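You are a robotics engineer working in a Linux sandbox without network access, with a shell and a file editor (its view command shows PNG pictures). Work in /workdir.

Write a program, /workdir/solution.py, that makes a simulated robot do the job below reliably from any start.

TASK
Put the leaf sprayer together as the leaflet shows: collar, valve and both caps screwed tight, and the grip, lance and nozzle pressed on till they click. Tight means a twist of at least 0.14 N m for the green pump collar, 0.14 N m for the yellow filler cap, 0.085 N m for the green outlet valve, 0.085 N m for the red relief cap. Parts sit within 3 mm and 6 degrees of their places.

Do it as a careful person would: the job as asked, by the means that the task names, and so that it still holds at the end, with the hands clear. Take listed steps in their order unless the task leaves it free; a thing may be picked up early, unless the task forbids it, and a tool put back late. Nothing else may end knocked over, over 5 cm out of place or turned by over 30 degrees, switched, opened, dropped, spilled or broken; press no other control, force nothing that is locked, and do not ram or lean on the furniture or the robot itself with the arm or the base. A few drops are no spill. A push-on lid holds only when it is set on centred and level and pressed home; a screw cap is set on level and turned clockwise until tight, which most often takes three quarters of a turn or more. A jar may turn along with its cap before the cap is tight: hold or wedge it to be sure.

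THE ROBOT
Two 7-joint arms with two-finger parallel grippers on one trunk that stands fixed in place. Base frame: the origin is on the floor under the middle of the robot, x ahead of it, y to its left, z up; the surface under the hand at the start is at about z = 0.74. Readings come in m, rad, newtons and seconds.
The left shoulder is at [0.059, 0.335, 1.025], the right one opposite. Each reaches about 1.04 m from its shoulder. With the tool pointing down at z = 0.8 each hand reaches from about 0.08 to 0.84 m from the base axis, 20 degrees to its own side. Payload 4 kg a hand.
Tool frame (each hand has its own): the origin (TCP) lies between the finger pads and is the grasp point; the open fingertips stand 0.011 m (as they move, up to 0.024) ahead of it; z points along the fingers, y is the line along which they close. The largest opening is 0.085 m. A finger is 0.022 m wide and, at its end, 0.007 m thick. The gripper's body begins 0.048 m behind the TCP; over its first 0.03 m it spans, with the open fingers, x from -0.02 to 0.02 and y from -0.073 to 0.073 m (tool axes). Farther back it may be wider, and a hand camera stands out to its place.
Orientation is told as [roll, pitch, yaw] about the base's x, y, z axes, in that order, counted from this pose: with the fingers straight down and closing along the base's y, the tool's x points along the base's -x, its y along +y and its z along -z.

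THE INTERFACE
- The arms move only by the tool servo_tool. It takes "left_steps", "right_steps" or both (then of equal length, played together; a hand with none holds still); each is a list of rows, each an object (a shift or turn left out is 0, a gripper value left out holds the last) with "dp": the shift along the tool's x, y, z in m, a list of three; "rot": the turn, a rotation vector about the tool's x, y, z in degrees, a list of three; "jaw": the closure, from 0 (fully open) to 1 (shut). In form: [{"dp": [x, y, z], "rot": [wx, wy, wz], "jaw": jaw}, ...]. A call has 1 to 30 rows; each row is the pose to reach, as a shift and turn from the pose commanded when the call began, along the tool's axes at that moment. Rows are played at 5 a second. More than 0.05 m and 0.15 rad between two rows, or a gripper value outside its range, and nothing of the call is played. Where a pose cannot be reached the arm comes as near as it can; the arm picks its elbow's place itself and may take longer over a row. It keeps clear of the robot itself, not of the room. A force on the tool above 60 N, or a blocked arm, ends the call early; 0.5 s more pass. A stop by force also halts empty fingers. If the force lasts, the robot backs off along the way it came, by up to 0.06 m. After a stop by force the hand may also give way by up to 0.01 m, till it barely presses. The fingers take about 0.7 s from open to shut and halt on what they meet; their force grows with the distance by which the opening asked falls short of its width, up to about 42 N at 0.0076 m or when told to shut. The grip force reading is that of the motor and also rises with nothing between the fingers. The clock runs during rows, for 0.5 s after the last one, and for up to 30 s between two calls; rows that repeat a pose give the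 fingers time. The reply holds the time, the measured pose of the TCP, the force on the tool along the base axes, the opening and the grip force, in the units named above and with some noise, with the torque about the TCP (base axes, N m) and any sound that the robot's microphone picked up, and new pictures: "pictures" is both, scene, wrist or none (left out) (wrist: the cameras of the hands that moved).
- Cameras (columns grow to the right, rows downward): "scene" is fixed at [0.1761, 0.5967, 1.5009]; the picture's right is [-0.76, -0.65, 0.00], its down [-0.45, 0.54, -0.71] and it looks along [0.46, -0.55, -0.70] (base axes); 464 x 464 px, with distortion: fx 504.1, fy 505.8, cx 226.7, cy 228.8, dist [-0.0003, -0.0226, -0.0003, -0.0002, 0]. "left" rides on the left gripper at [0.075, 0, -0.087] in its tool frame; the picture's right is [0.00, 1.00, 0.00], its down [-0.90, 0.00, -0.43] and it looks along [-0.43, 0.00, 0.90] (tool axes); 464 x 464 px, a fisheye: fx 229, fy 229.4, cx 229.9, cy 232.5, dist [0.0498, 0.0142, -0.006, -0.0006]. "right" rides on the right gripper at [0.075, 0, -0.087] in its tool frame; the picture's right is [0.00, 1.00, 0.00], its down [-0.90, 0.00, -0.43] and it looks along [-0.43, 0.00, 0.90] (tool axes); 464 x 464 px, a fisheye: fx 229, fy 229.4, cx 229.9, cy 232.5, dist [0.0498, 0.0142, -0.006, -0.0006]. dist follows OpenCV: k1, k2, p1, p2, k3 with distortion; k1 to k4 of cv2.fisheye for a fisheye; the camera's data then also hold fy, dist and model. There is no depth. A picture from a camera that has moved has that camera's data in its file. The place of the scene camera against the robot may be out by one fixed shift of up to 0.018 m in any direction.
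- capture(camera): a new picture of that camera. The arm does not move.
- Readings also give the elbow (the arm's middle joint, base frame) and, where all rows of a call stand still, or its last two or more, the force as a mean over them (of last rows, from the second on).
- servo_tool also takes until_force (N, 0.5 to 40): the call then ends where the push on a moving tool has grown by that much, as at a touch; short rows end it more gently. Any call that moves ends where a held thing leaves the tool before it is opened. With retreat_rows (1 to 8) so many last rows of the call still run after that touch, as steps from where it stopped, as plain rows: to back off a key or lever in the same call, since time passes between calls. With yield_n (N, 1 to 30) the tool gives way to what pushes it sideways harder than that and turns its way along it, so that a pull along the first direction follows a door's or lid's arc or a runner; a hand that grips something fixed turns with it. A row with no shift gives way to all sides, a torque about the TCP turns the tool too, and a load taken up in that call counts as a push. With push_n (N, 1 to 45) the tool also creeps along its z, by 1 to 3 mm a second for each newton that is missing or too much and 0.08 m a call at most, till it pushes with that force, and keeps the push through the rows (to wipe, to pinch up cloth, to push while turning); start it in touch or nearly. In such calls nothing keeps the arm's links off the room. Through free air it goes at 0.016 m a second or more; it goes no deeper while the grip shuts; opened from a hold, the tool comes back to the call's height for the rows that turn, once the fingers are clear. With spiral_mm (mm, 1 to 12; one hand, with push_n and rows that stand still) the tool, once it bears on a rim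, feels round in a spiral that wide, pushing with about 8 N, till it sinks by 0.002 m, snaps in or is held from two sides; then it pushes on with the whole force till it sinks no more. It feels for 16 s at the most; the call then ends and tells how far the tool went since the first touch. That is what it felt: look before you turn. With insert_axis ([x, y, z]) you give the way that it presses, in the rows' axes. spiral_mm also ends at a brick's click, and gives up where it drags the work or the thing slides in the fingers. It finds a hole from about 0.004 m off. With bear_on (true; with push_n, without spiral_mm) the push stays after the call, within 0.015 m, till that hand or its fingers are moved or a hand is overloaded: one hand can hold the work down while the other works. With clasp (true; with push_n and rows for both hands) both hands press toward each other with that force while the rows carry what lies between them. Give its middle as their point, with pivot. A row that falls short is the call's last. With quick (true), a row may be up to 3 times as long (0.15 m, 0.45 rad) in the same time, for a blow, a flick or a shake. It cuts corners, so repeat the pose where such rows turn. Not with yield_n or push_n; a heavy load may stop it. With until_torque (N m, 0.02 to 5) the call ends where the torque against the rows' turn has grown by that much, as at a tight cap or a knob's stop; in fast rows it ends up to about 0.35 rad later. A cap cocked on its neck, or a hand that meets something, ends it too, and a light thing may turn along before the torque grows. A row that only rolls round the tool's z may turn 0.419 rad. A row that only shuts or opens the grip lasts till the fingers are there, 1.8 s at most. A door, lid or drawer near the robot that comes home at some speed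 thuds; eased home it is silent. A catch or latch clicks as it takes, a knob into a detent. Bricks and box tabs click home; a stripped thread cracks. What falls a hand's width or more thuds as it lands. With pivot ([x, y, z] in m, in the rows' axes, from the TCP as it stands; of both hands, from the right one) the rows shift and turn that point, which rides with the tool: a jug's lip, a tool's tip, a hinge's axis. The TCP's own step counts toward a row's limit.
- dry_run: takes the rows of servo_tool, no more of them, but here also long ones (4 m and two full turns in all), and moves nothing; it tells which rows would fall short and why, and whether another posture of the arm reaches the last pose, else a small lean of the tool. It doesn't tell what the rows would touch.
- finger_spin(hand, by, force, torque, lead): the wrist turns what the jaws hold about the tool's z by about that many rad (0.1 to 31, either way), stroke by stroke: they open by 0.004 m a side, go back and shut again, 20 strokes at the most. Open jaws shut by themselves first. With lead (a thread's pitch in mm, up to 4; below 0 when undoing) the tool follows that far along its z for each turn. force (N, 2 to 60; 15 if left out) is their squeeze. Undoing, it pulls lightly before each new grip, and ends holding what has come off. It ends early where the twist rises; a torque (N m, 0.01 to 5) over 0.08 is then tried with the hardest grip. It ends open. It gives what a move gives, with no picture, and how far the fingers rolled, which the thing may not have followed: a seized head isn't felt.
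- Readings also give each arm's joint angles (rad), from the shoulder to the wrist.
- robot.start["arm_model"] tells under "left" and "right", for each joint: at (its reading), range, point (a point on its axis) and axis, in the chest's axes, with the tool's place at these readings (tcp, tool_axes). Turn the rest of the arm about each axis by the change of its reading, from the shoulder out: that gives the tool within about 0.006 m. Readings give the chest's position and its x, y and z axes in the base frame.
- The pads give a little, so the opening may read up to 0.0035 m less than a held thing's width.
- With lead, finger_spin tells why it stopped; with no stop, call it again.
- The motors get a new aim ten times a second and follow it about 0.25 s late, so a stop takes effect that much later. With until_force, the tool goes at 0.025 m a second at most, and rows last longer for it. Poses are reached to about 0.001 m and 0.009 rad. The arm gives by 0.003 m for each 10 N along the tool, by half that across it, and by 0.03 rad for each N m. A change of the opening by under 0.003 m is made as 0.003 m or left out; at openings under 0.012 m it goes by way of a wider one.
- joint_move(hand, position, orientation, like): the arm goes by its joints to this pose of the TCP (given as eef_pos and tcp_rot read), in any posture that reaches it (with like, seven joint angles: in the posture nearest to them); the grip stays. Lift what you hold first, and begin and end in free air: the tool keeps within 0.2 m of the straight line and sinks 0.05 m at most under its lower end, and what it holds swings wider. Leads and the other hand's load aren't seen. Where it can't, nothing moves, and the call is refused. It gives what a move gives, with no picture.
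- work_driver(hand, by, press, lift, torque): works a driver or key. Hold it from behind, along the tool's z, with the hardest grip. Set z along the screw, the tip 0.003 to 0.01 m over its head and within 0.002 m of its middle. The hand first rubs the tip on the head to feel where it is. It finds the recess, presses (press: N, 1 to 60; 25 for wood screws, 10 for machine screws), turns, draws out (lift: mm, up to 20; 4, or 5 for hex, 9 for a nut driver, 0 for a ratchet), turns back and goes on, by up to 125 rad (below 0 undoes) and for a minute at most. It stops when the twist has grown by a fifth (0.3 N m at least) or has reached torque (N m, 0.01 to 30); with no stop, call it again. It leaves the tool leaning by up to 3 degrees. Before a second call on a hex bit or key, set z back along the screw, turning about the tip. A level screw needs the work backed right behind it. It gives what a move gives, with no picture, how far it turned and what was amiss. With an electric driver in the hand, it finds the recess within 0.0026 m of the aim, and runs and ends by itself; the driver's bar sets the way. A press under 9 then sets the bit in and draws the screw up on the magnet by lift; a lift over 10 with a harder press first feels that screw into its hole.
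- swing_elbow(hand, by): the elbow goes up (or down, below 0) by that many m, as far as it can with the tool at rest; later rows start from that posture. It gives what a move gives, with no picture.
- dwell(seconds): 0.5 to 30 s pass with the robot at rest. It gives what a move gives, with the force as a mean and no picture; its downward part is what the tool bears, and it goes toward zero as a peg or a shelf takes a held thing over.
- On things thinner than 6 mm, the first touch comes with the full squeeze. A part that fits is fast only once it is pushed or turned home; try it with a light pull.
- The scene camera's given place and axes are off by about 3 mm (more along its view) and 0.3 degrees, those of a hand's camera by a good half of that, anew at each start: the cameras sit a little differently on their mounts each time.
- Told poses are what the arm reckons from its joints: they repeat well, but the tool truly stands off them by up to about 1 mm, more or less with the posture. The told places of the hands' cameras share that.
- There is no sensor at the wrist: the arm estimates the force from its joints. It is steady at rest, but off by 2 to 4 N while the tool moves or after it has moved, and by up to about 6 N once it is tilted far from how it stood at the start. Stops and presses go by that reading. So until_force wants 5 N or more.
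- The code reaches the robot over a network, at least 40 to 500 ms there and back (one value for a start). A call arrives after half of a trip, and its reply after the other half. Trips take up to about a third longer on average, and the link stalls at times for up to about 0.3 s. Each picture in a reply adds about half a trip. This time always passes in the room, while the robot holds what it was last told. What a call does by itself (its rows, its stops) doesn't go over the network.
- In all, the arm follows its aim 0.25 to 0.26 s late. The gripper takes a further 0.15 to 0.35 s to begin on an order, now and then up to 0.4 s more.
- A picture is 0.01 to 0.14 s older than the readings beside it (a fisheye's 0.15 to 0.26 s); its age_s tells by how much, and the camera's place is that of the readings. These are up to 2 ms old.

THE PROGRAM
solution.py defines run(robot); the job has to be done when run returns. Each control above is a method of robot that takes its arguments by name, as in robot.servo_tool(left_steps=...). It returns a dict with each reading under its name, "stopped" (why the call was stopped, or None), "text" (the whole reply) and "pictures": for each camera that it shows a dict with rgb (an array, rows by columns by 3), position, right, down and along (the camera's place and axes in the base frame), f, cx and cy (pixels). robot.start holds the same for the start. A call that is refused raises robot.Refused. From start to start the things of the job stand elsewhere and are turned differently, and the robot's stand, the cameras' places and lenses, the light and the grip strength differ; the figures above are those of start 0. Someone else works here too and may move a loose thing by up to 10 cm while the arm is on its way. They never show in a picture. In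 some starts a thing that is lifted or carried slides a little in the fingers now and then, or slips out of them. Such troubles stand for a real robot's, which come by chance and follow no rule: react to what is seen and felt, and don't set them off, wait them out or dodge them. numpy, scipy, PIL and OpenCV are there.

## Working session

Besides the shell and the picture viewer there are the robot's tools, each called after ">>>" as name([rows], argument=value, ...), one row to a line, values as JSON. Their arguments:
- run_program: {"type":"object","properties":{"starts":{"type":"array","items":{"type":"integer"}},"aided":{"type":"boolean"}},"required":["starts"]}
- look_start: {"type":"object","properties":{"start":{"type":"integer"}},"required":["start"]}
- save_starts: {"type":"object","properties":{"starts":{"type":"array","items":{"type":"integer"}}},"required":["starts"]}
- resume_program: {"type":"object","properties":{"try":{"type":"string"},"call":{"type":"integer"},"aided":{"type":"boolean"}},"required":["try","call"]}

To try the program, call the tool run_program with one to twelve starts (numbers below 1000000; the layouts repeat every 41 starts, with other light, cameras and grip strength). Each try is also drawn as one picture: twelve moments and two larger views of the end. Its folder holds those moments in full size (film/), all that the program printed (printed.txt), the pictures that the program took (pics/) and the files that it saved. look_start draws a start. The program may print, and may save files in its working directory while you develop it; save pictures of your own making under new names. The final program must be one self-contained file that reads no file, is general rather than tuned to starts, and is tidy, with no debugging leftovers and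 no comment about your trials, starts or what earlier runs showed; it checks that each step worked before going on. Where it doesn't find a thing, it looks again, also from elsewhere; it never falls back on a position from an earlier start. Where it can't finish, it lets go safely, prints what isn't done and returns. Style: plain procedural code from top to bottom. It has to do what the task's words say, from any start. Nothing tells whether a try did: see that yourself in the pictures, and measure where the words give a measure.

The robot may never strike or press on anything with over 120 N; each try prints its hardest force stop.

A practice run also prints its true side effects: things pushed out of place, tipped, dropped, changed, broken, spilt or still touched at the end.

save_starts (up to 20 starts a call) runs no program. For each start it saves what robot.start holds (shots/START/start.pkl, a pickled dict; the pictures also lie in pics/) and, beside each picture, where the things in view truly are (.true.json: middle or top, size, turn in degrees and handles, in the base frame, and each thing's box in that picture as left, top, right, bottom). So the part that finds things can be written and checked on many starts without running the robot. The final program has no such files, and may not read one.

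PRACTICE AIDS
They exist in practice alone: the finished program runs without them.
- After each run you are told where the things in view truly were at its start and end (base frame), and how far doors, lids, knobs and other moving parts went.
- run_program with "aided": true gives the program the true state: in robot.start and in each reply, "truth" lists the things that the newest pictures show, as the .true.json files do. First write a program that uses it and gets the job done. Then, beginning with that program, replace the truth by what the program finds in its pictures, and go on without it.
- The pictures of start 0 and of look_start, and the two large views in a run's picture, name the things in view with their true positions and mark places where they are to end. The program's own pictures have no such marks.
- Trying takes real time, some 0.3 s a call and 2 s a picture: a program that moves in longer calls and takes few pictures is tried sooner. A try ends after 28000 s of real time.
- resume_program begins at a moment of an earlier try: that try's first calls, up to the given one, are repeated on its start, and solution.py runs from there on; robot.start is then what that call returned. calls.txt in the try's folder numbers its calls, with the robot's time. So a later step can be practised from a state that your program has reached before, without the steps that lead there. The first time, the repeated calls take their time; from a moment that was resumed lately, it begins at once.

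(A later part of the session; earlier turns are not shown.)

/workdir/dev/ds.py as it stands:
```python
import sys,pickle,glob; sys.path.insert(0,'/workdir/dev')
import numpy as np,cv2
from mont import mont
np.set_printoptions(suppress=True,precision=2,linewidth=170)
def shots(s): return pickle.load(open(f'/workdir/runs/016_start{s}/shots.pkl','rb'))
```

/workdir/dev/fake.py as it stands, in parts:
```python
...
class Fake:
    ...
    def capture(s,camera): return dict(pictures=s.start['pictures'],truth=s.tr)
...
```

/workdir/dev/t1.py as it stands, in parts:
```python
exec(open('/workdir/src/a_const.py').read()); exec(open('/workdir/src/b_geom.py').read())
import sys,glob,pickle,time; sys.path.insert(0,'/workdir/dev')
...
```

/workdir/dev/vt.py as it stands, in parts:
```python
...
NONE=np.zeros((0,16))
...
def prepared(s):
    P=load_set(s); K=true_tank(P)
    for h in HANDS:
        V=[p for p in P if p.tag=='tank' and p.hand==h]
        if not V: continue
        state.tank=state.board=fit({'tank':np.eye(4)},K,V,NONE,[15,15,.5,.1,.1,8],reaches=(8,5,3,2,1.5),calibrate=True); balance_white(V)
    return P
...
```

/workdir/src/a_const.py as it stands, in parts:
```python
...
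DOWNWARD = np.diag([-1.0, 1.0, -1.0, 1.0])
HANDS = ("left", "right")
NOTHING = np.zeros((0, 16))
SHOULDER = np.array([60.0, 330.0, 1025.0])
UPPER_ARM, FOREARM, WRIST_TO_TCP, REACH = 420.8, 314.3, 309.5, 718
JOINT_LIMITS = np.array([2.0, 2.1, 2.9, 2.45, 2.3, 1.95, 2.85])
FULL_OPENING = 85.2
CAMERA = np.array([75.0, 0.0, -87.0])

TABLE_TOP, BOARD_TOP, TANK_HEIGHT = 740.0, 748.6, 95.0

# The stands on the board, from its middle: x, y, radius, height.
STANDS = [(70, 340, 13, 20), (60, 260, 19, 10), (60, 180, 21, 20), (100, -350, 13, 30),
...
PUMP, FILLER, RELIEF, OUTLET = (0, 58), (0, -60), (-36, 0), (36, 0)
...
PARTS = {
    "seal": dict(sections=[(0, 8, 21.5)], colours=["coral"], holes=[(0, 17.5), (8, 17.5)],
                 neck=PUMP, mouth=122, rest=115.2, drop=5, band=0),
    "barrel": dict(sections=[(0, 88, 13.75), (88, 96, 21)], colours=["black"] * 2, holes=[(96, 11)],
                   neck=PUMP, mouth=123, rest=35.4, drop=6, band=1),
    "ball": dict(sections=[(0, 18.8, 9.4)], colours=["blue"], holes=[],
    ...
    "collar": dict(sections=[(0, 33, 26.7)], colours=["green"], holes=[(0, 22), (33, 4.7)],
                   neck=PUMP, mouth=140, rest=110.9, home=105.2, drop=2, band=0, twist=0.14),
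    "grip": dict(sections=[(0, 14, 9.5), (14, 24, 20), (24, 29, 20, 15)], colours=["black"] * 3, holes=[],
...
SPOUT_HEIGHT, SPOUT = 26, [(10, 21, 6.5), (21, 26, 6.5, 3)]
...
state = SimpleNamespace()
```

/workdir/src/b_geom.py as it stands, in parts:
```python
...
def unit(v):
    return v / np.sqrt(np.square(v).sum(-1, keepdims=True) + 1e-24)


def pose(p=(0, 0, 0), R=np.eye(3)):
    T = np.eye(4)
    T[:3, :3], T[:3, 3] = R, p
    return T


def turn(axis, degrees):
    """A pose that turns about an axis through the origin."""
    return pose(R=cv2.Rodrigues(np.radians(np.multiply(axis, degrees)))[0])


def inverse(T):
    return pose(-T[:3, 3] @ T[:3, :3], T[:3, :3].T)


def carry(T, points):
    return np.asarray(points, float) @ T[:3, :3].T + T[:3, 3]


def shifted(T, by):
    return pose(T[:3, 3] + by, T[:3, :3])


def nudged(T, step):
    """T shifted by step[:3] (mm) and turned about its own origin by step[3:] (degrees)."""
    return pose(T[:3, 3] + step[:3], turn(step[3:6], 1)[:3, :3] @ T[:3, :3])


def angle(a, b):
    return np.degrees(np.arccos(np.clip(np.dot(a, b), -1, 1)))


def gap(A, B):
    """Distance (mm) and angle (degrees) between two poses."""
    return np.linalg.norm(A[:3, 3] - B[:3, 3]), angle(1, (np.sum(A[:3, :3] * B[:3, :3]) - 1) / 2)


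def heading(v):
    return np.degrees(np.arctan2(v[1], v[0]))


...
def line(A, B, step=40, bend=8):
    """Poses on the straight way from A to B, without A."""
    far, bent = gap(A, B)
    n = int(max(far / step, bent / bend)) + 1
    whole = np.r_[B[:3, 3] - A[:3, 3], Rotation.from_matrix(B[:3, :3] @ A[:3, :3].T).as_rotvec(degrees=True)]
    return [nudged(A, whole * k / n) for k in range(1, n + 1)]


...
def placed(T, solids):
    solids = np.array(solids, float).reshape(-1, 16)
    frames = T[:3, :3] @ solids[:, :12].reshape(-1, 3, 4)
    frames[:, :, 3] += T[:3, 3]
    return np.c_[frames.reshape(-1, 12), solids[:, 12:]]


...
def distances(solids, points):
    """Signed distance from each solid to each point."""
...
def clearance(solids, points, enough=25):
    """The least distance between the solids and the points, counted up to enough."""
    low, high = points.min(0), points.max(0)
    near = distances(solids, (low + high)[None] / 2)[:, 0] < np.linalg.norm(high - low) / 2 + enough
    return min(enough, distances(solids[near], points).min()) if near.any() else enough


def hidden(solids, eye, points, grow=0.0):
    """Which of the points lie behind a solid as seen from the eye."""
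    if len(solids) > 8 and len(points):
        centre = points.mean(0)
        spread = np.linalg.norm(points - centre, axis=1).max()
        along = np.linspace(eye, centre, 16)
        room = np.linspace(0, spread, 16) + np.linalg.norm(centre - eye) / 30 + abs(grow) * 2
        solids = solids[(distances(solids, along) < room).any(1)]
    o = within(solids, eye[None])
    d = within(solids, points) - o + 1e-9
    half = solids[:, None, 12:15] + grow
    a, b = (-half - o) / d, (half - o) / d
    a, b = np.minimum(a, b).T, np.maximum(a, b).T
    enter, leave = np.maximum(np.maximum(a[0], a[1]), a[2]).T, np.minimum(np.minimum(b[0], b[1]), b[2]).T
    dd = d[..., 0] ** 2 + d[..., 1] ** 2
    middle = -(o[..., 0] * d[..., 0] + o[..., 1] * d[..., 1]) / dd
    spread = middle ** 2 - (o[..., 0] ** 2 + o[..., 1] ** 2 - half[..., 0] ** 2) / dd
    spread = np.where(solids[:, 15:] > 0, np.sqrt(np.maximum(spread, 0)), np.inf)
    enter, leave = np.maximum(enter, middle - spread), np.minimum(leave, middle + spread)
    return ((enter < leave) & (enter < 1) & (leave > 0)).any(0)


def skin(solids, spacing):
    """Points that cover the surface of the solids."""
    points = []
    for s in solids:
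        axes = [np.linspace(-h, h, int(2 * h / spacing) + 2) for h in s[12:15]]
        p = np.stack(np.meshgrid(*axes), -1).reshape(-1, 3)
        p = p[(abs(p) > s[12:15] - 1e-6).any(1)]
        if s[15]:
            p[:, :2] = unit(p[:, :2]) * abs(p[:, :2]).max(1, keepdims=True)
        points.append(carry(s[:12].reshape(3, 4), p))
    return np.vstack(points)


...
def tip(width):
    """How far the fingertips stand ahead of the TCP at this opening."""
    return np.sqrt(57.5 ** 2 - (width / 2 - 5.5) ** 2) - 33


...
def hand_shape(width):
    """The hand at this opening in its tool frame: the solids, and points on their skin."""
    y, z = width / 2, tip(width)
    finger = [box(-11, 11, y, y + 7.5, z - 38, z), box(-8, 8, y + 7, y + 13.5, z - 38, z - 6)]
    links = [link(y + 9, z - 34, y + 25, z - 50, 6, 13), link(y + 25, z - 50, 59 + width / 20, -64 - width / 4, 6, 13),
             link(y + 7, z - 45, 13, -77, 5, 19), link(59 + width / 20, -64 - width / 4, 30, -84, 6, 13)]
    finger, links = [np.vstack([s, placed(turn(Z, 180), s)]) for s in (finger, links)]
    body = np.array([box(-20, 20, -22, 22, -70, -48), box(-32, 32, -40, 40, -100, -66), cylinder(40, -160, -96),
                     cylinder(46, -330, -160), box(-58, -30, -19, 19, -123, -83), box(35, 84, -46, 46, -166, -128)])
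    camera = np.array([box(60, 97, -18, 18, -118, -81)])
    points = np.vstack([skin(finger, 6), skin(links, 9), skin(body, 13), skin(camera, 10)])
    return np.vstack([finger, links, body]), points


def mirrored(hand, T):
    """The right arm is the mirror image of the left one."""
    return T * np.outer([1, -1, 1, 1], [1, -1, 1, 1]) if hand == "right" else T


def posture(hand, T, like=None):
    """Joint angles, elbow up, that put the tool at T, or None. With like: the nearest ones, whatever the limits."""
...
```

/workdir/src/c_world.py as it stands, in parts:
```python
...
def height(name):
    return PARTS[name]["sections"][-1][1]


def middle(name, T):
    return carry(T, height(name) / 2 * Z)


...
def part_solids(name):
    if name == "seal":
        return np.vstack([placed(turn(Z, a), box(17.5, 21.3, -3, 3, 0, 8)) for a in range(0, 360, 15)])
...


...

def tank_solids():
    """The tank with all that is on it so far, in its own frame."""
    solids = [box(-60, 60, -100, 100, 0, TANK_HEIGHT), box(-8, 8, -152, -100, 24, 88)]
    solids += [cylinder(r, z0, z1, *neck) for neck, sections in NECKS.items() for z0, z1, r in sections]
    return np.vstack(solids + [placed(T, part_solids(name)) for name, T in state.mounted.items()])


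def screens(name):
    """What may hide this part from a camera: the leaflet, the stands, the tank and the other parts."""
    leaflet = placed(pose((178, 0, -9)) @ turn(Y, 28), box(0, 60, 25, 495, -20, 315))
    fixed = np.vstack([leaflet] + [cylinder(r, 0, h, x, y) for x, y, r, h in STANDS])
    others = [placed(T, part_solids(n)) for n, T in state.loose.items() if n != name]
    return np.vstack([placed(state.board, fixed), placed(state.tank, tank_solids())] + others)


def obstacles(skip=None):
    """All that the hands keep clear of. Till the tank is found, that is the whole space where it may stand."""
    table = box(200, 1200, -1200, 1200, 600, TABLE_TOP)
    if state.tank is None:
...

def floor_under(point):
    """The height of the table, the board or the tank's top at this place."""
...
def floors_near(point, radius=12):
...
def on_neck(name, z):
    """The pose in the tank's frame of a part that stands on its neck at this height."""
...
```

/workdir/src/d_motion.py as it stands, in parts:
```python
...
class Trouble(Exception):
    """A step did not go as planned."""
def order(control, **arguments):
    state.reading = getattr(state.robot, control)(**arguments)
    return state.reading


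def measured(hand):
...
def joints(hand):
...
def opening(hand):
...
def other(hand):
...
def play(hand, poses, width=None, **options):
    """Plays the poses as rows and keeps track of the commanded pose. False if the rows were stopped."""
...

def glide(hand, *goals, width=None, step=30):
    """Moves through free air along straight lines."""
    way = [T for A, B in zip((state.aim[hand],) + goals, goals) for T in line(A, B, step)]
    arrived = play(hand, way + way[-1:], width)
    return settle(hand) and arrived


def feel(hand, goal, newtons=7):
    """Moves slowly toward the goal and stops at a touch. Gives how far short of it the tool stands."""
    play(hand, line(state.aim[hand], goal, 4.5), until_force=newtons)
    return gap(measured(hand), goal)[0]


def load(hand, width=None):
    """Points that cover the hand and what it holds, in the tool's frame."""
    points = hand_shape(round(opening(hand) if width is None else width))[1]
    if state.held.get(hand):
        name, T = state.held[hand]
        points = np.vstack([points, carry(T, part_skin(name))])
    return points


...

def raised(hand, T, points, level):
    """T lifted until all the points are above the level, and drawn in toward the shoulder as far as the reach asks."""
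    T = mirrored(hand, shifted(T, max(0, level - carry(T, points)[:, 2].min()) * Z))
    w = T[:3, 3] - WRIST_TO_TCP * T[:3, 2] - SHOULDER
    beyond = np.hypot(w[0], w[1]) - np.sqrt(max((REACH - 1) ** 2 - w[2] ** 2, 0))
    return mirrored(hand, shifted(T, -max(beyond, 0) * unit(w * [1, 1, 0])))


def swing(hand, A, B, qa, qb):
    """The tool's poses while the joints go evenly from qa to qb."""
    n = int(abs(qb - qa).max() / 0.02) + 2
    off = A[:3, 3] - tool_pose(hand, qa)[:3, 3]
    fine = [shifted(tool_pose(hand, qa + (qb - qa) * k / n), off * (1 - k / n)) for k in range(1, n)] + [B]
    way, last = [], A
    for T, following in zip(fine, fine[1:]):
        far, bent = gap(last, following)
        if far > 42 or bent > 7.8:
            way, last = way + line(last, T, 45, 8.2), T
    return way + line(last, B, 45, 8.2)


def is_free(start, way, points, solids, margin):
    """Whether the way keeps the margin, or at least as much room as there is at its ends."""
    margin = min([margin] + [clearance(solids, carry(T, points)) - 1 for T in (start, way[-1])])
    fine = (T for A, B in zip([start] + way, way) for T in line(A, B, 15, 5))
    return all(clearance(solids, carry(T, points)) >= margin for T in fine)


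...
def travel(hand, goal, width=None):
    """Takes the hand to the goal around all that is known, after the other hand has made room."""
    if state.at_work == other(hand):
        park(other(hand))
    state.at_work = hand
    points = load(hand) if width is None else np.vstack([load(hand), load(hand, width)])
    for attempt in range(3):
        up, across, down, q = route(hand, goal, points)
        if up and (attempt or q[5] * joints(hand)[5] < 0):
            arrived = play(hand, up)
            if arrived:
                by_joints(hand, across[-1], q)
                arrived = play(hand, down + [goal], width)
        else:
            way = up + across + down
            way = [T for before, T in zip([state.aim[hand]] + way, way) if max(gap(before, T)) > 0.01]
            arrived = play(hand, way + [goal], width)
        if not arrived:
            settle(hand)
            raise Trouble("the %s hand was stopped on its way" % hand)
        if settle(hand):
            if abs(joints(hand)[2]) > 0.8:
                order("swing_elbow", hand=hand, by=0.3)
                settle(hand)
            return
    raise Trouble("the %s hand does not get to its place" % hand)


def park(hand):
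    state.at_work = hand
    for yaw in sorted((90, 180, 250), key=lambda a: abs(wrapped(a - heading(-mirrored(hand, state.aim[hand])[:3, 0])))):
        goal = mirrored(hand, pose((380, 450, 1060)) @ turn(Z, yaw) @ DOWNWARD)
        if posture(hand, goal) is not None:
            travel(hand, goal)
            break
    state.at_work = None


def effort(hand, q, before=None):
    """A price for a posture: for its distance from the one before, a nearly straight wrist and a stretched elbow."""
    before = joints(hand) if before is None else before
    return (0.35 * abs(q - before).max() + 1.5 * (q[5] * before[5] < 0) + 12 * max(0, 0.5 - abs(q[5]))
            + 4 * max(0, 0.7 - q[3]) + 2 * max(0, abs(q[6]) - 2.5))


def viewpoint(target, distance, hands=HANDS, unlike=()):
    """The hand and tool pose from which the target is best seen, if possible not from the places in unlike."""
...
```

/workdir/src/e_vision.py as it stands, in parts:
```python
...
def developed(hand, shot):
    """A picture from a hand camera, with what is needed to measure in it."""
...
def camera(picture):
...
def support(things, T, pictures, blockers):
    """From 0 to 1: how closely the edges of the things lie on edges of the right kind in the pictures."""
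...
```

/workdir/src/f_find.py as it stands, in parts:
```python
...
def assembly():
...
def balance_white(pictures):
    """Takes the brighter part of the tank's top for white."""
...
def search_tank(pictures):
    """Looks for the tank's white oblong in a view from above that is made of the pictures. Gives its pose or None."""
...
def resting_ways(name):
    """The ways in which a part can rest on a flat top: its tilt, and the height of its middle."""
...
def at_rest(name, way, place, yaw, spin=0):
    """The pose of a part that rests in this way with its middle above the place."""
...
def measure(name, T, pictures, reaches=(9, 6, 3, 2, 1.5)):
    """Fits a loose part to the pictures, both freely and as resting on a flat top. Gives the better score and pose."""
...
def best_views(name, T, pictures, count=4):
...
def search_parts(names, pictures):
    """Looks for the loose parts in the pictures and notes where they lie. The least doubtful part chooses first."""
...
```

```bash
cd /workdir && df -h . | tail -1 && python3 - <<'E'
s=open('src/b_geom.py').read()
a=s.index('    low, high = points.min(0), points.max(0)\n    near'); b=s.index('def hidden')
s=s[:a]+'''    groups = np.resize(points, (len(points) // 24 + 1, 24, 3))
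    centres = groups.mean(1)
    near = distances(solids, centres) < np.sqrt(np.square(groups - centres[:, None]).sum(2).max(1)) + enough
    return min(enough, distances(solids[near.any(1)], groups[near.any(0)].reshape(-1, 3)).min()) if near.any() else enough


'''+s[b:]
s=s.replace('''def skin(solids, spacing):
    """Points that cover the surface of the solids."""''','''def skin(solids, spacing, grow=0):
    """Points that cover the surface of the solids."""''')
s=s.replace('''        axes = [np.linspace(-h, h, int(2 * h / spacing) + 2) for h in s[12:15]]''','''        axes = [np.linspace(-h, h, int(2 * h / spacing) + 2) for h in s[12:15] + grow]''').replace('p = p[(abs(p) > s[12:15] - 1e-6).any(1)]','p = p[(abs(p) > s[12:15] + grow - 1e-6).any(1)]')
s=s.replace('''    points = np.vstack([skin(finger, 6), skin(links, 9), skin(body, 13), skin(camera, 10)])''','''    points = np.vstack([skin(finger, 5), skin(links, 9, 1), skin(body[:1], 9), skin(body[1:], 15, 4), skin(camera, 10, 4)])''')
open('src/b_geom.py','w').write(s)
s=open('src/d_motion.py').read()
s=s.replace('''    state.reading = getattr(state.robot, control)(**arguments)
''','''    state.reading = getattr(state.robot, control)(**arguments)
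    state.clicked |= "click" in str(state.reading.get("heard"))
''')
a=s.index('def raised'); b=s.index('def swing')
s=s[:a]+'''def raised(hand, T, points, level):
    """T lifted until all the points are above the level, and kept where the arm is neither stretched nor upright."""
    T = mirrored(hand, shifted(T, max(0, level - carry(T, points)[:, 2].min()) * Z))
    w = T[:3, 3] - WRIST_TO_TCP * T[:3, 2] - SHOULDER
    out = np.hypot(w[0], w[1])
    nearest = 0.22 * UPPER_ARM + np.sqrt(max(FOREARM ** 2 - (0.975 * UPPER_ARM - w[2]) ** 2, 0))
    farthest = np.sqrt(max((REACH - 1) ** 2 - w[2] ** 2, 0))
    return mirrored(hand, shifted(T, (np.clip(out, nearest, farthest) - out) * unit(w * [1, 1, 0])))


'''+s[b:]
s=s.replace('if abs(joints(hand)[2]) > 0.8:','if abs(joints(hand)[2]) > 0.9 and joints(hand)[1] > 0.45:')
s=s.replace('pose((380, 450, 1060))','pose((480, 560, 1000))')
s=s.replace('+ 4 * max(0, 0.7 - q[3])','+ 4 * max(0, 0.7 - q[3]) + 10 * max(0, 0.3 - q[1])')
s=s.replace('''    return all(clearance(solids, carry(T, points)) >= margin for T in fine)''','''    return all(clearance(solids, carry(T, points), max(margin, 0)) >= margin for T in fine)''')
s=s.replace('''def load(hand''','''def pushing(hand, T, newtons):
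    """The pose to command so that the tool, held at T, pushes straight down with this force: the arm gives."""
    push = -newtons * Z
    step = np.r_[0.15 * (push + T[:3, 2] * (T[:3, 2] @ push)), 0, 0, 0]
    elbow = np.multiply(state.reading[hand + "_elbow"], 1000)
    for joint in (mirrored(hand, pose(SHOULDER))[:3, 3], elbow, carry(T, -WRIST_TO_TCP * Z)):
        give = np.cross(T[:3, 3] - joint, push) / JOINT_STIFFNESS
        step += np.r_[np.cross(give, T[:3, 3] - joint), np.degrees(give)]
    return nudged(T, step)


def load(hand''')
s=s.replace('''def glide(hand, *goals, width=None, step=30):
    """Moves through free air along straight lines."""
    way = [T for A, B in zip((state.aim[hand],) + goals, goals) for T in line(A, B, step)]
''','''def through(hand, goals, step):
    return [T for A, B in zip((state.aim[hand], *goals), goals) for T in line(A, B, step)]


def glide(hand, *goals, width=None, step=25):
    """Moves through free air along straight lines."""
    way = through(hand, goals, step)
''')
s=s.replace('''def feel(hand, goal, newtons=7):
    """Moves slowly toward the goal and stops at a touch. Gives how far short of it the tool stands."""
    play(hand, line(state.aim[hand], goal, 4.5), until_force=newtons)
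    return gap(measured(hand), goal)[0]
''','''def feel(hand, *goals, step=4.5, newtons=7):
    """Moves slowly through the goals and stops at a touch. Gives how far short of the last one the tool stands."""
    play(hand, through(hand, goals, step), until_force=newtons)
    return gap(measured(hand), goals[-1])[0]
''')
open('src/d_motion.py','w').write(s)
s=open('src/a_const.py').read()
s=s.replace('FULL_OPENING = 85.2','JOINT_STIFFNESS = 1.16e6  # N mm per rad\nFULL_OPENING = 85.2')
s=s.replace('neck=PUMP, mouth=140, rest=110.9','neck=PUMP, mouth=167, rest=110.9')
open('src/a_const.py','w').write(s)
E
cat > src/g_look.py <<'E'


# ---------------------------------------------------------------- looking round

def photograph(hand):
    return developed(hand, state.robot.capture(camera=hand)["pictures"][hand])


def view(target, distance, hands=HANDS, unlike=()):
    """Takes a hand to where it sees the target, if possible not as in the pictures unlike. Gives a list of pictures."""
    choice = viewpoint(np.array(target, float), distance, hands, [camera(p)[:3, 3] for p in unlike])
    if not choice:
        return []
    travel(*choice)
    return [photograph(choice[0])]


def carried():
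    """The solids of what the hands hold."""
    return np.vstack([NOTHING] + [placed(measured(h) @ H, part_solids(name)) for h, (name, H) in state.held.items()])


def track_tank(pictures):
    """Updates the tank's pose from pictures that should show it about where it was. False if they do not."""
    T = fit(assembly(), state.tank, pictures, carried(), [6, 6, 0.7, 0.1, 0.1, 4], reaches=(10, 6, 3, 2, 1.5))
    if support(assembly(), T, pictures, carried()) < 0.45:
        return False
    T[:3, :3] = turn(Z, heading(T[:3, 0]))[:3, :3]
    state.tank = T
    return True


def find_tank(hands=HANDS):
    """Looks for the tank from high above, from one place after the other."""
    pictures = []
    for target in ((600, -50), (560, -200), (560, 150), (700, -100), (480, 0)):
        pictures += view((*target, BOARD_TOP + TANK_HEIGHT), 200, hands, pictures)
        T = search_tank(pictures) if pictures else None
        if T is not None:
            state.tank = T
            return
    raise Trouble("the tank is not to be seen")


def calibrate(hand):
    """Looks at the tank from three sides to learn the camera's white and its true place on the hand."""
    pictures = []
    for _ in range(3):
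        pictures += view(carry(state.tank, 115 * Z), 55, [hand], pictures)
        if pictures and not track_tank(pictures[-1:]):
            raise Trouble("the tank is not where it was")
    if len(pictures) > 1:
        balance_white(pictures)
        state.tank = fit(assembly(), shifted(state.tank, (BOARD_TOP - state.tank[2, 3]) * Z), pictures, NOTHING,
                         [6, 6, 0.5, 0.05, 0.05, 4], reaches=(6, 4, 3, 2, 1.5, 1.5), calibrate=True)
    return pictures


def survey():
    """Finds the tank, the board under it and the loose parts."""
    first = [developed(hand, state.reading["pictures"][hand]) for hand in HANDS]
    for picture in first:
        state.white[picture.hand] = np.float32([1.04, 1, 0.93]) * np.percentile(picture.rgb[..., 0], 97)
    state.tank = search_tank(first)
    if state.tank is None:
        find_tank()
    state.board = state.tank
    state.at_work = "left"
    for hand, side in (("right", -1), ("left", 1)):
        for attempt in range(3):
            try:
                state.album += calibrate(hand)
                break
            except Trouble:
                find_tank()
        if gap(state.board, state.tank)[0] < 12:
            state.board = state.tank
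        for x, y in ((130, 90), (70, 330), (-130, 330), (-150, 90)):
            state.album += view(carry(state.board, (x, side * y, 0)), 210, [hand])
    search_parts(list(PARTS), state.album)


def search_round(name, near):
    """Looks for a part in ever wider circles round a place, and then over the whole table."""
    state.loose.pop(name, None)
    state.album = []
    places = [near] * 2 + [carry(state.board, (x, y, 0)) for x in (-150, 110, -300) for y in (-330, -110, 110, 330)]
    for place in sorted(places, key=lambda p: np.linalg.norm(p - near)):
        state.album += view((*place[:2], floor_under(place)), 190, unlike=state.album[-1:] if place is near else ())
        if state.album:
            track_tank(state.album[-1:])
            search_parts([name], state.album[-3:])
        if name in state.loose:
            return
    raise Trouble("the %s is not to be seen" % name)


def look_closely(name, picture):
    """Measures a loose part anew in a picture from nearby. False if it is not about where it was."""
    T = state.loose[name]
    earlier = [p for p in best_views(name, T, state.album, 3)
               if support({name: np.eye(4)}, T, [p], screens(name)) > 0.4]
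    state.album.append(picture)
    T = measure(name, T, [picture] + earlier)[1]
    T = fit({name: np.eye(4)}, T, [picture], screens(name), [1.5, 1.5, 0.3, 0.3, 0.3, 3], pose(middle(name, T)), (3, 2, 1.5))
    if support({name: np.eye(4)}, T, [picture], screens(name)) < 0.4:
        return False
    state.loose[name] = T
    return True


def look_in_hand(hand, picture):
    """Measures how the part sits in the fingers. False if it is not to be seen there."""
    name, H = state.held[hand]
    tool, things = measured(hand), {name: np.eye(4)}
    contact = tool @ pose((tip(opening(hand)) - 6) * Z)
    swivel = 0.1 if name == "ball" else 3
    fits = []
    for slack, reaches in (([1.5, 0.7, 0.7, swivel / 4, swivel, swivel], (5, 3, 2, 1.5)),
                           ([4, 1, 4, swivel / 2, 3 * swivel, 2 * swivel], (16, 12, 9, 6, 4, 3, 2, 1.5))):
        T = fit(things, tool @ H, [picture], NOTHING, slack, contact, reaches)
        fits.append((support(things, T, [picture], NOTHING) - 0.05 * len(fits), T))
    score, T = max(fits, key=lambda f: f[0])
    if score > 0.3:
        state.held[hand] = name, inverse(tool) @ T
    return score > 0.3


def look_at_rod(pictures):
    """The plunger leans in the barrel till the collar is on: measures which way."""
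    pictures = pictures + view(carry(state.tank @ on_neck("plunger", 160), 0 * Z), 55, [pictures[0].hand], pictures)
    things, foot = {"plunger": np.eye(4)}, state.tank @ on_neck("plunger", PARTS["plunger"]["rest"]) @ pose(5 * Z)
    blockers = placed(state.tank, tank_solids("plunger"))
    poses = [foot @ turn(Z, way) @ turn(Y, lean) @ pose(-5 * Z) for lean in (2.5, 5, 7) for way in range(0, 360, int(60 / lean))]
    poses = sorted(poses, key=lambda T: -support(things, T, pictures, blockers))[:4]
    poses = [fit(things, T, pictures, blockers, [0.4, 0.4, 1, 2, 2, 0.1], foot, (3, 2, 1.5)) for T in poses]
    score, T = max(((support(things, T, pictures, blockers), T) for T in poses), key=lambda f: f[0])
    state.mounted["plunger"] = inverse(state.tank) @ T
    return score > 0.4


def look_at_seat(name, pictures):
    """Measures a part that should sit on its neck. Gives its pose in the tank's frame, or None if it is not there."""
    things, blockers = {name: np.eye(4)}, placed(state.tank, tank_solids(name, inner=False))
    T = state.tank @ state.mounted[name]
    T = fit(things, T, pictures, blockers, [0.5, 0.5, 4, 1.5, 1.5, 10], T @ pose((PARTS[name]["mouth"] - PARTS[name]["rest"]) * Z))
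    return inverse(state.tank) @ T if support(things, T, pictures, blockers) > 0.4 else None
E
cat > src/h_plan.py <<'E'


# ---------------------------------------------------------------- choosing grasps

def grip_width(name):
    return 8 if name == "seal" else round(2 * PARTS[name]["sections"][PARTS[name]["band"]][2])


@functools.lru_cache(None)
def grasps(name):
    """The ways to hold a part, cheapest first: a price, the tool's lean from the part's axis, its pose in the part's frame.

    The seal is pinched by its wall, all else across its band.
    """
    z0, z1 = PARTS[name]["sections"][PARTS[name]["band"]][:2]
    z0, z1 = (5.4, 13.4) if name == "ball" else (max(z0, z1 - 32), z1)
    width, offset, full = grip_width(name), 17.55 * (name == "seal"), min(z1 - z0, 16)
    axis = np.arange(z0 + 0.25, z1, 0.5)[:, None] * Z
    solids, found = part_solids(name)[:-len(SPOUT) if name == "nozzle" else None], []
    for lean in [0] + [sign * a for a in (8, 16, 24, 34, 45, 56, 68, 80, 90, 120, 135, 150) for sign in (1, -1)]:
        for across in {round(a * np.sin(np.radians(lean))) for a in (1, 4, 7, 11)}:
            for level in np.arange(z0 - 5, z1 + 6, 2):
                G = pose((-across, offset, level)) @ turn(Y, lean) @ DOWNWARD @ pose(-tip(width) * Z)
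                x, _, z = carry(inverse(G), axis).T
                contact = 0.5 * ((abs(x) < 10) & (z < tip(width) - 0.5) & (z > tip(width) - 36)).sum()
                if contact >= max(full / 2, 4.5) and clearance(solids, carry(G, hand_shape(width + 1)[1]), 1) > -0.1:
                    found.append((4 * max(0, 1 - contact / full) + abs(contact - full) / 40, lean, G))
    return sorted(found, key=lambda g: g[0] + abs(g[1]) / 16)


def backed(T, by):
    return T @ pose(-by * Z)


def reaches(hand, poses):
    """The posture at the first of the poses, if the arm gets from there to the others too."""
    found = []
    for T in poses:
        found.append(posture(hand, T))
        if found[-1] is None or abs(found[-1] - found[0]).max() > 0.9:
            return None
    return found[0]


def crowding(name, T, width, solids, own):
    """A price for how near the hand comes to things as it opens to the width at T and backs away; None if it touches."""
    shut, wide = hand_shape(grip_width(name) + 1)[1], hand_shape(width)[1]
    floor, things = solids[:2], solids[2:]
    room = 8
    for U, points in ((T, shut), (T, wide), (backed(T, 18), wide), (backed(T, 40), wide)):
        seen = carry(U, points)
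        if clearance(floor, seen, 2) < 1.2 or clearance(own, seen, 2) < (-0.2 if points is shut else 1.5):
            return None
        room = min(room, clearance(things, seen, 8))
        if room < 1.2:
            return None
    return (8 - room) / 5


def spins(T, G, count=24):
    """The grasp G turned round the axis of a part at T: turns and tool poses, without those from below."""
    start = heading(-T[2, :3]) if abs(T[2, 2]) < 0.999 else 0
    for spin in start + np.linspace(0, 360, count, endpoint=False):
        tool = T @ turn(Z, spin) @ G
        if tool[2, 2] < 0.05:
            yield spin, tool


def slant(tool):
    return angle(tool[:3, 2], -Z)


def plan_move(name, targets):
    """The best way to take a loose part to one of the targets, or None.

    A target has the part's lowest pose, the height from which it is lowered there, and whether its turn is fixed.
    """
    P, solids, best = state.loose[name], obstacles(name), None
    own = placed(P, part_solids(name))
    for base, lean, G in grasps(name):
        if best and base + abs(lean) / 16 + 0.5 >= best.price:
            break
        tools = [(spin, tool) for spin, tool in spins(P, G) if slant(tool) < 66]
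        for hand in HANDS:
            price = base + abs(lean) / 16 + 2.5 * (state.at_work == other(hand))
            picks = [(spin, tool, posture(hand, tool)) for spin, tool in tools]
            picks = sorted([(effort(hand, q) + slant(tool) / 25, spin, tool, q) for spin, tool, q in picks if q is not None],
                           key=lambda p: p[0])
            places, taken = None, 0
            for pick_price, spin, tool, q in picks:
                if taken == (8 if name == "nozzle" else 2) or best and price + pick_price >= best.price:
                    break
                if reaches(hand, [tool, backed(tool, 45), shifted(tool, 35 * Z)]) is None:
                    continue
                if places is None:
                    places = [SimpleNamespace(target=t, spin=s, tool=U, q=posture(hand, U), checked=False)
                              for t in targets for s, U in spins(t.pose, G) if not t.fixed]
                fixed = [(t, t.pose @ turn(Z, spin) @ G) for t in targets if t.fixed]
                options = places + [SimpleNamespace(target=t, spin=spin, tool=U, q=posture(hand, U), checked=False) for t, U in fixed]
                options = [o for o in options if o.q is not None]
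                if not options:
                    continue
                for width in grip_width(name) + np.array([16, 9]):
                    tight = crowding(name, tool, width, solids, own)
                    if tight is not None:
                        break
                else:
                    continue
                taken, so_far = taken + 1, price + pick_price + tight + (width < grip_width(name) + 16)
                for place in sorted(options, key=lambda o: effort(hand, o.q, q) + o.target.price):
                    total = so_far + effort(hand, place.q, q) + place.target.price
                    if best and total >= best.price:
                        break
                    if not place.checked:
                        place.checked, place.crowding = True, room_to_place(name, hand, place, solids)
                    if place.crowding is not None and (not best or total + place.crowding < best.price):
                        best = SimpleNamespace(price=total + place.crowding, hand=hand, grasp=turn(Z, spin) @ G, width=width,
                                               target=place.target, spin=place.spin - spin)
    return best


def room_to_place(name, hand, place, solids):
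    """The price of the crowding where a part is set down; None if the hand cannot do it."""
    tool, rise = place.tool, place.target.rise
    if reaches(hand, [tool, backed(tool, 45), shifted(tool, rise * Z)]) is None:
        return None
    for up in np.arange(10, rise, 15):
        if clearance(solids, carry(shifted(tool, up * Z), hand_shape(grip_width(name))[1]), 3) < 2:
            return None
    return crowding(name, tool, grip_width(name) + 7, solids, NOTHING)


def neck_target(name):
    part = PARTS[name]
    low = (part["rest"] if "twist" in part else part.get("home", part["rest"])) + part["drop"]
    return SimpleNamespace(pose=state.tank @ on_neck(name, low), rise=part["mouth"] + HOVER - low, fixed=name == "nozzle", price=0)


def free_places(count):
    """Clear spots on the table or the board, in front of the tank where both arms reach."""
    things = obstacles()[2:]
    places = [np.array([x, y, floor_under((x, y, 0))]) for x in range(400, 620, 20) for y in range(-300, 301, 25)]
    places = [p for p in places if len(set(floors_near(p, 50))) == 1 and p[2] <= BOARD_TOP]
    merits = np.minimum(distances(things, np.array(places) + 10 * Z).min(0), 110) - [np.hypot(p[0] - 480, p[1]) / 8 for p in places]
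    chosen = []
    for k in np.argsort(-merits):
        if len(chosen) < count and all(np.linalg.norm(places[k] - p) > 90 for p in chosen):
            chosen.append(places[k])
    return chosen


def stopovers(name, lying):
    """Targets at which a part can be set down, to be taken up again in a better grasp."""
    if lying:
        way = min(resting_ways(name), key=lambda w: abs(w[0] - 80))
        poses = [at_rest(name, way, place + Z, yaw) for place in free_places(2) for yaw in (130, 180, 230)]
    else:
        poses = [pose(place + Z) for place in free_places(3)]
        if "yellow cap" in state.done:
            poses.append(state.tank @ state.mounted["yellow cap"] @ pose((height("yellow cap") + 4) * Z))
    return [SimpleNamespace(pose=T, rise=20, fixed=False, price=0) for T in poses]


def plan_stroke(name):
    """The best hand and grasp to turn a cap, the turn at which to begin, and how far the hand can go clockwise."""
    P, best = state.tank @ on_neck(name, PARTS[name]["home"]), None
    solids = np.vstack([obstacles()[:2], screens(name)])
    for base, lean, G in grasps(name):
        if abs(lean) > 30 or best and base + abs(lean) / 8 + 1 >= best.price:
            continue
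        for hand in HANDS:
            run = []
            for yaw in range(720, -1, -10):
                tool = P @ turn(Z, yaw) @ G
                q = reaches(hand, [tool, backed(tool, 40)])
                usable = q is not None and abs(q[5]) > 0.4 and all(
                    clearance(solids, carry(tool, hand_shape(grip_width(name) + extra)[1]), 4) > 3 for extra in (0, 9))
                if run and not (usable and abs(q - run[-1][1]).max() < 0.4):
                    span = run[0][0] - run[-1][0]
                    price = base + abs(lean) / 8 + 300 / (span + 1) + 2.5 * (state.at_work == other(hand))
                    if span >= 30 and (not best or price < best.price):
                        best = SimpleNamespace(price=price, hand=hand, grasp=G, yaw=run[0][0], span=span)
                    run = []
                if usable:
                    run.append((yaw, q))
    return best
E
cat > dev/t11.py <<'E'
exec(open('/workdir/dev/vt.py').read())
HOVER=10
REF=pickle.load(open('/workdir/dev/ref.pkl','rb'))[0]
for s in map(int,sys.argv[1:]):
    P=prepared(s); state.loose={n:T for n,T in REF[s].items() if n in PARTS}; state.at_work='left'; state.done=[]
    for n in PARTS:
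        if n not in state.loose: continue
        t=time.time(); ng=len(grasps(n)); t1=time.time(); out=''
        for k in range(3):
            pl=plan_move(n,[neck_target(n)]); direct=pl is not None
            if not pl: pl=plan_move(n,stopovers(n,state.loose[n][2,2]<-.7))
            if not pl: out+=' NONE'; break
            tool=state.loose[n]@pl.grasp; U=pl.target.pose@turn(Z,pl.spin)@pl.grasp; h=pl.hand; state.at_work=h
            state.reading[h+'_joint angles']=posture(h,U)
            out+=' %s%s p%.1f slant %d>%d cam%+d tipz %.0f w%d q6 %.1f %.1f'%('' if direct else 'STAGE ',h[0],pl.price,slant(tool),slant(U),100*U[2,0],carry(pl.grasp,tip(grip_width(n))*Z)[2],pl.width-grip_width(n),posture(h,tool)[5],posture(h,U)[5])
            if direct: break
            state.loose[n]=pl.target.pose@turn(Z,pl.spin)
        del state.loose[n]; state.mounted[n]=on_neck(n,PARTS[n].get('home',PARTS[n]['rest'])); t2=time.time()
        if 'twist' in PARTS[n]:
            st=plan_stroke(n); out+=' | '+('%s slant %d span %d'%(st.hand[0],slant(st.grasp),st.span) if st else 'NO STROKE')
        state.done.append(n)
        print(s,n,ng,out,'t %.1f %.1f %.1f'%(t1-t,t2-t1,time.time()-t2),flush=True)
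E
python3 - <<'E'
s=open('/workdir/src/c_world.py').read()
s=s.replace('''def tank_solids():
    """The tank with all that is on it so far, in its own frame."""''','''def tank_solids(skip=None):
    """The tank with all that is on it so far, in its own frame."""''').replace('for name, T in state.mounted.items()])','for name, T in state.mounted.items() if name != skip])').replace('placed(state.tank, tank_solids())','placed(state.tank, tank_solids(name))')
open('/workdir/src/c_world.py','w').write(s)
s=open('/workdir/src/g_look.py').read().replace(', inner=False','')
open('/workdir/src/g_look.py','w').write(s)
s=open('/workdir/src/a_const.py').read().replace('TABLE_TOP, BOARD_TOP, TANK_HEIGHT = 740.0, 748.6, 95.0\n','TABLE_TOP, BOARD_TOP, TANK_HEIGHT = 740.0, 748.6, 95.0\nHOVER = 10\n')
open('/workdir/src/a_const.py','w').write(s)
s=open('/workdir/src/h_plan.py').read().replace('reaches(hand','reachable(hand')
open('/workdir/src/h_plan.py','w').write(s)
E
timeout 560 python3 dev/t11.py 0 18 & timeout 560 python3 dev/t11.py 7 9 > /tmp/b.txt; wait; cat /tmp/b.txt
```

```text
/dev/vda        252G  2.2G   80G   3% /
0 seal 59  STAGE l p1.7 slant 13>0 cam+0 tipz 1 w16 q6 0.8 0.8 STAGE l p0.9 slant 0>0 cam+0 tipz 1 w16 q6 0.8 0.9 STAGE l p0.9 slant 0>0 cam+0 tipz 1 w16 q6 0.9 0.8 t 1.0 6.7 0.0
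0 barrel 591  l p2.0 slant 8>7 cam+13 tipz 87 w16 q6 1.2 1.3 t 0.3 1.3 0.0
0 ball 633  l p3.3 slant 8>7 cam+13 tipz 6 w16 q6 0.5 1.3 t 0.3 2.9 0.0
0 plunger 1531  l p1.1 slant 8>7 cam+13 tipz 86 w16 q6 1.1 1.3 t 0.7 0.3 0.0
0 collar 1561  l p1.5 slant 7>7 cam+13 tipz 16 w16 q6 0.9 1.3 | r slant 0 span 310 t 0.5 3.7 134.8
0 grip 711  l p3.3 slant 42>15 cam+27 tipz 9 w16 q6 1.4 1.0 t 0.4 0.8 0.0
0 poppet 711  l p2.8 slant 8>7 cam+13 tipz 17 w16 q6 0.5 1.3 t 0.3 3.8 0.0
0 strainer 711  r p5.3 slant 8>7 cam+13 tipz 41 w16 q6 1.2 1.0 t 0.3 5.8 0.0
0 red cap 1371  r p0.8 slant 0>0 cam+0 tipz 11 w16 q6 0.8 1.2 | r slant 0 span 100 t 0.4 1.1 51.1
0 yellow cap 1324  r p0.9 slant 0>0 cam+0 tipz 9 w16 q6 1.0 1.3 | r slant 0 span 310 t 0.5 0.9 0.4
0 dip tube 711  r p2.2 slant 7>7 cam+13 tipz 95 w16 q6 1.3 1.3 t 0.4 5.5 0.0
0 valve 195  r p9.8 slant 4>89 cam+99 tipz 58 w16 q6 0.6 1.7 | r slant 7 span 160 t 0.5 1.0 1.1
0 lance 790  r p4.8 slant 34>33 cam+55 tipz 70 w16 q6 0.7 0.7 t 0.4 1.1 0.0
0 filter 633  r p3.2 slant 7>7 cam+13 tipz 12 w16 q6 0.5 1.5 t 0.2 3.4 0.0
0 nozzle 1561  r p2.2 slant 8>7 cam+13 tipz 15 w16 q6 0.7 1.5 t 0.6 2.4 0.0
18 seal 59  STAGE l p3.4 slant 15>7 cam+13 tipz 3 w16 q6 0.5 1.0 STAGE l p1.0 slant 0>0 cam+0 tipz 1 w16 q6 0.8 0.6 STAGE l p0.9 slant 0>0 cam+0 tipz 1 w16 q6 0.6 0.8 t 0.0 7.8 0.0
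18 barrel 591  l p3.0 slant 16>15 cam-27 tipz 87 w16 q6 1.2 1.1 t 0.0 5.8 0.0
18 ball 633  l p2.9 slant 0>0 cam+0 tipz 4 w16 q6 0.4 1.4 t 0.0 2.9 0.0
18 plunger 1531  l p0.3 slant 0>0 cam+0 tipz 90 w16 q6 1.2 1.4 t 0.0 0.0 0.0
18 collar 1561  l p1.5 slant 13>0 cam+0 tipz 16 w16 q6 0.9 1.3 | l slant 0 span 320 t 0.0 3.1 0.9
18 grip 711  l p0.4 slant 0>0 cam+0 tipz 9 w16 q6 1.0 1.4 t 0.0 0.0 0.0
18 poppet 711  l p1.6 slant 0>0 cam+0 tipz 17 w16 q6 0.7 1.3 t 0.0 1.6 0.0
18 strainer 711  r p6.3 slant 16>15 cam+27 tipz 41 w16 q6 1.0 0.8 t 0.0 6.4 0.0
18 red cap 1371  r p0.7 slant 0>0 cam+0 tipz 11 w16 q6 0.7 1.2 | r slant 0 span 100 t 0.0 0.6 63.2
18 yellow cap 1324  r p1.1 slant 0>0 cam+0 tipz 9 w16 q6 0.8 1.2 | r slant 0 span 320 t 0.0 1.1 0.4
18 dip tube 711  r p1.3 slant 0>0 cam+0 tipz 95 w16 q6 1.3 1.3 t 0.0 2.2 0.0
18 valve 195  r p7.3 slant 14>80 cam+98 tipz 56 w16 q6 0.9 1.7 | r slant 0 span 310 t 0.0 0.6 0.2
18 lance 790  l p4.5 slant 15>15 cam-27 tipz 70 w16 q6 1.1 1.4 t 0.0 1.3 0.0
18 filter 633  NONE t 0.0 5.3 0.0
18 nozzle 1561  r p10.1 slant 11>80 cam-98 tipz 5 w16 q6 0.5 1.7 t 0.0 4.7 0.0
7 seal 59  STAGE l p2.3 slant 0>0 cam+0 tipz 3 w16 q6 0.8 0.8 STAGE l p0.9 slant 0>0 cam+0 tipz 1 w16 q6 0.8 0.7 STAGE l p0.9 slant 0>0 cam+0 tipz 1 w16 q6 0.7 0.8 t 1.0 4.3 0.0
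7 barrel 591  l p2.9 slant 16>15 cam-27 tipz 87 w16 q6 0.9 1.2 t 0.2 3.5 0.0
7 ball 633  l p4.1 slant 8>7 cam+13 tipz 6 w16 q6 0.7 1.4 t 0.2 3.3 0.0
7 plunger 1531  l p1.9 slant 16>15 cam+27 tipz 90 w16 q6 1.0 1.2 t 0.7 1.3 0.0
7 collar 1561  l p2.1 slant 8>7 cam+13 tipz 6 w16 q6 0.9 1.3 | l slant 15 span 130 t 0.6 4.5 122.9
7 grip 711  l p2.1 slant 16>15 cam+27 tipz 13 w16 q6 0.6 1.1 t 0.4 0.8 0.0
7 poppet 711  l p2.9 slant 8>7 cam+13 tipz 17 w16 q6 0.7 1.4 t 0.3 3.3 0.0
7 strainer 711  r p4.7 slant 8>7 cam+13 tipz 41 w16 q6 1.0 1.2 t 0.4 3.4 0.0
7 red cap 1371  r p1.2 slant 0>0 cam+0 tipz 11 w16 q6 0.7 1.5 | r slant 0 span 100 t 0.5 1.6 33.1
7 yellow cap 1324  r p1.7 slant 0>0 cam+0 tipz 3 w16 q6 1.2 1.5 | r slant 0 span 320 t 0.6 2.8 0.3
7 dip tube 711  r p3.1 slant 15>16 cam+27 tipz 95 w16 q6 1.0 1.1 t 0.3 2.4 0.0
7 valve 195  r p7.6 slant 50>45 cam+70 tipz 50 w16 q6 0.9 0.7 | r slant 15 span 90 t 0.4 0.5 5.0
7 lance 790  l p5.6 slant 24>23 cam+40 tipz 70 w16 q6 0.8 1.1 t 0.5 1.0 0.0
7 filter 633  l p4.9 slant 23>23 cam+40 tipz 10 w16 q6 0.5 1.2 t 0.3 3.2 0.0
7 nozzle 1561  r p10.6 slant 18>80 cam-98 tipz 5 w16 q6 1.2 1.5 t 0.6 3.1 0.0
9 seal 59  STAGE l p3.9 slant 0>0 cam+0 tipz 3 w16 q6 0.6 0.5 STAGE l p0.9 slant 0>0 cam+0 tipz 1 w16 q6 0.5 0.7 STAGE l p0.9 slant 0>0 cam+0 tipz 1 w16 q6 0.7 0.5 t 0.0 6.4 0.0
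9 barrel 591  l p6.4 slant 30>55 cam+82 tipz 95 w16 q6 1.5 1.6 t 0.0 9.8 0.0
9 ball 633  l p4.1 slant 8>8 cam-14 tipz 6 w16 q6 0.5 1.4 t 0.0 5.4 0.0
9 plunger 1531  l p0.2 slant 0>0 cam+0 tipz 90 w16 q6 1.2 1.3 t 0.0 0.0 0.0
9 collar 1561  l p3.7 slant 7>7 cam+13 tipz 20 w16 q6 1.1 1.0 | l slant 0 span 310 t 0.0 28.0 0.9
9 grip 711  l p0.3 slant 0>0 cam+0 tipz 9 w16 q6 0.8 1.3 t 0.0 0.0 0.0
9 poppet 711  l p2.6 slant 7>7 cam-13 tipz 17 w16 q6 0.6 1.3 t 0.0 5.9 0.0
9 strainer 711  r p4.8 slant 8>7 cam+13 tipz 41 w16 q6 1.1 1.0 t 0.0 4.1 0.0
9 red cap 1371  r p7.0 slant 1>89 cam-99 tipz 13 w16 q6 0.5 1.6 | r slant 0 span 100 t 0.0 16.6 63.2
9 yellow cap 1324  r p1.3 slant 0>0 cam+0 tipz 9 w16 q6 0.9 1.2 | r slant 0 span 310 t 0.0 1.2 0.6
9 dip tube 711  r p2.2 slant 7>7 cam+13 tipz 95 w16 q6 1.1 1.2 t 0.0 5.5 0.0
9 valve 195  r p7.7 slant 26>68 cam+92 tipz 56 w16 q6 0.5 1.6 | r slant 0 span 320 t 0.0 0.6 0.3
9 lance 790  l p3.8 slant 8>7 cam+13 tipz 70 w16 q6 0.9 1.4 t 0.0 0.6 0.0
9 filter 633  l p4.1 slant 23>23 cam+40 tipz 12 w16 q6 0.8 1.0 t 0.0 3.4 0.0
9 nozzle 1561  r p9.8 slant 11>79 cam-98 tipz 5 w16 q6 0.5 1.6 t 0.0 4.4 0.0
```

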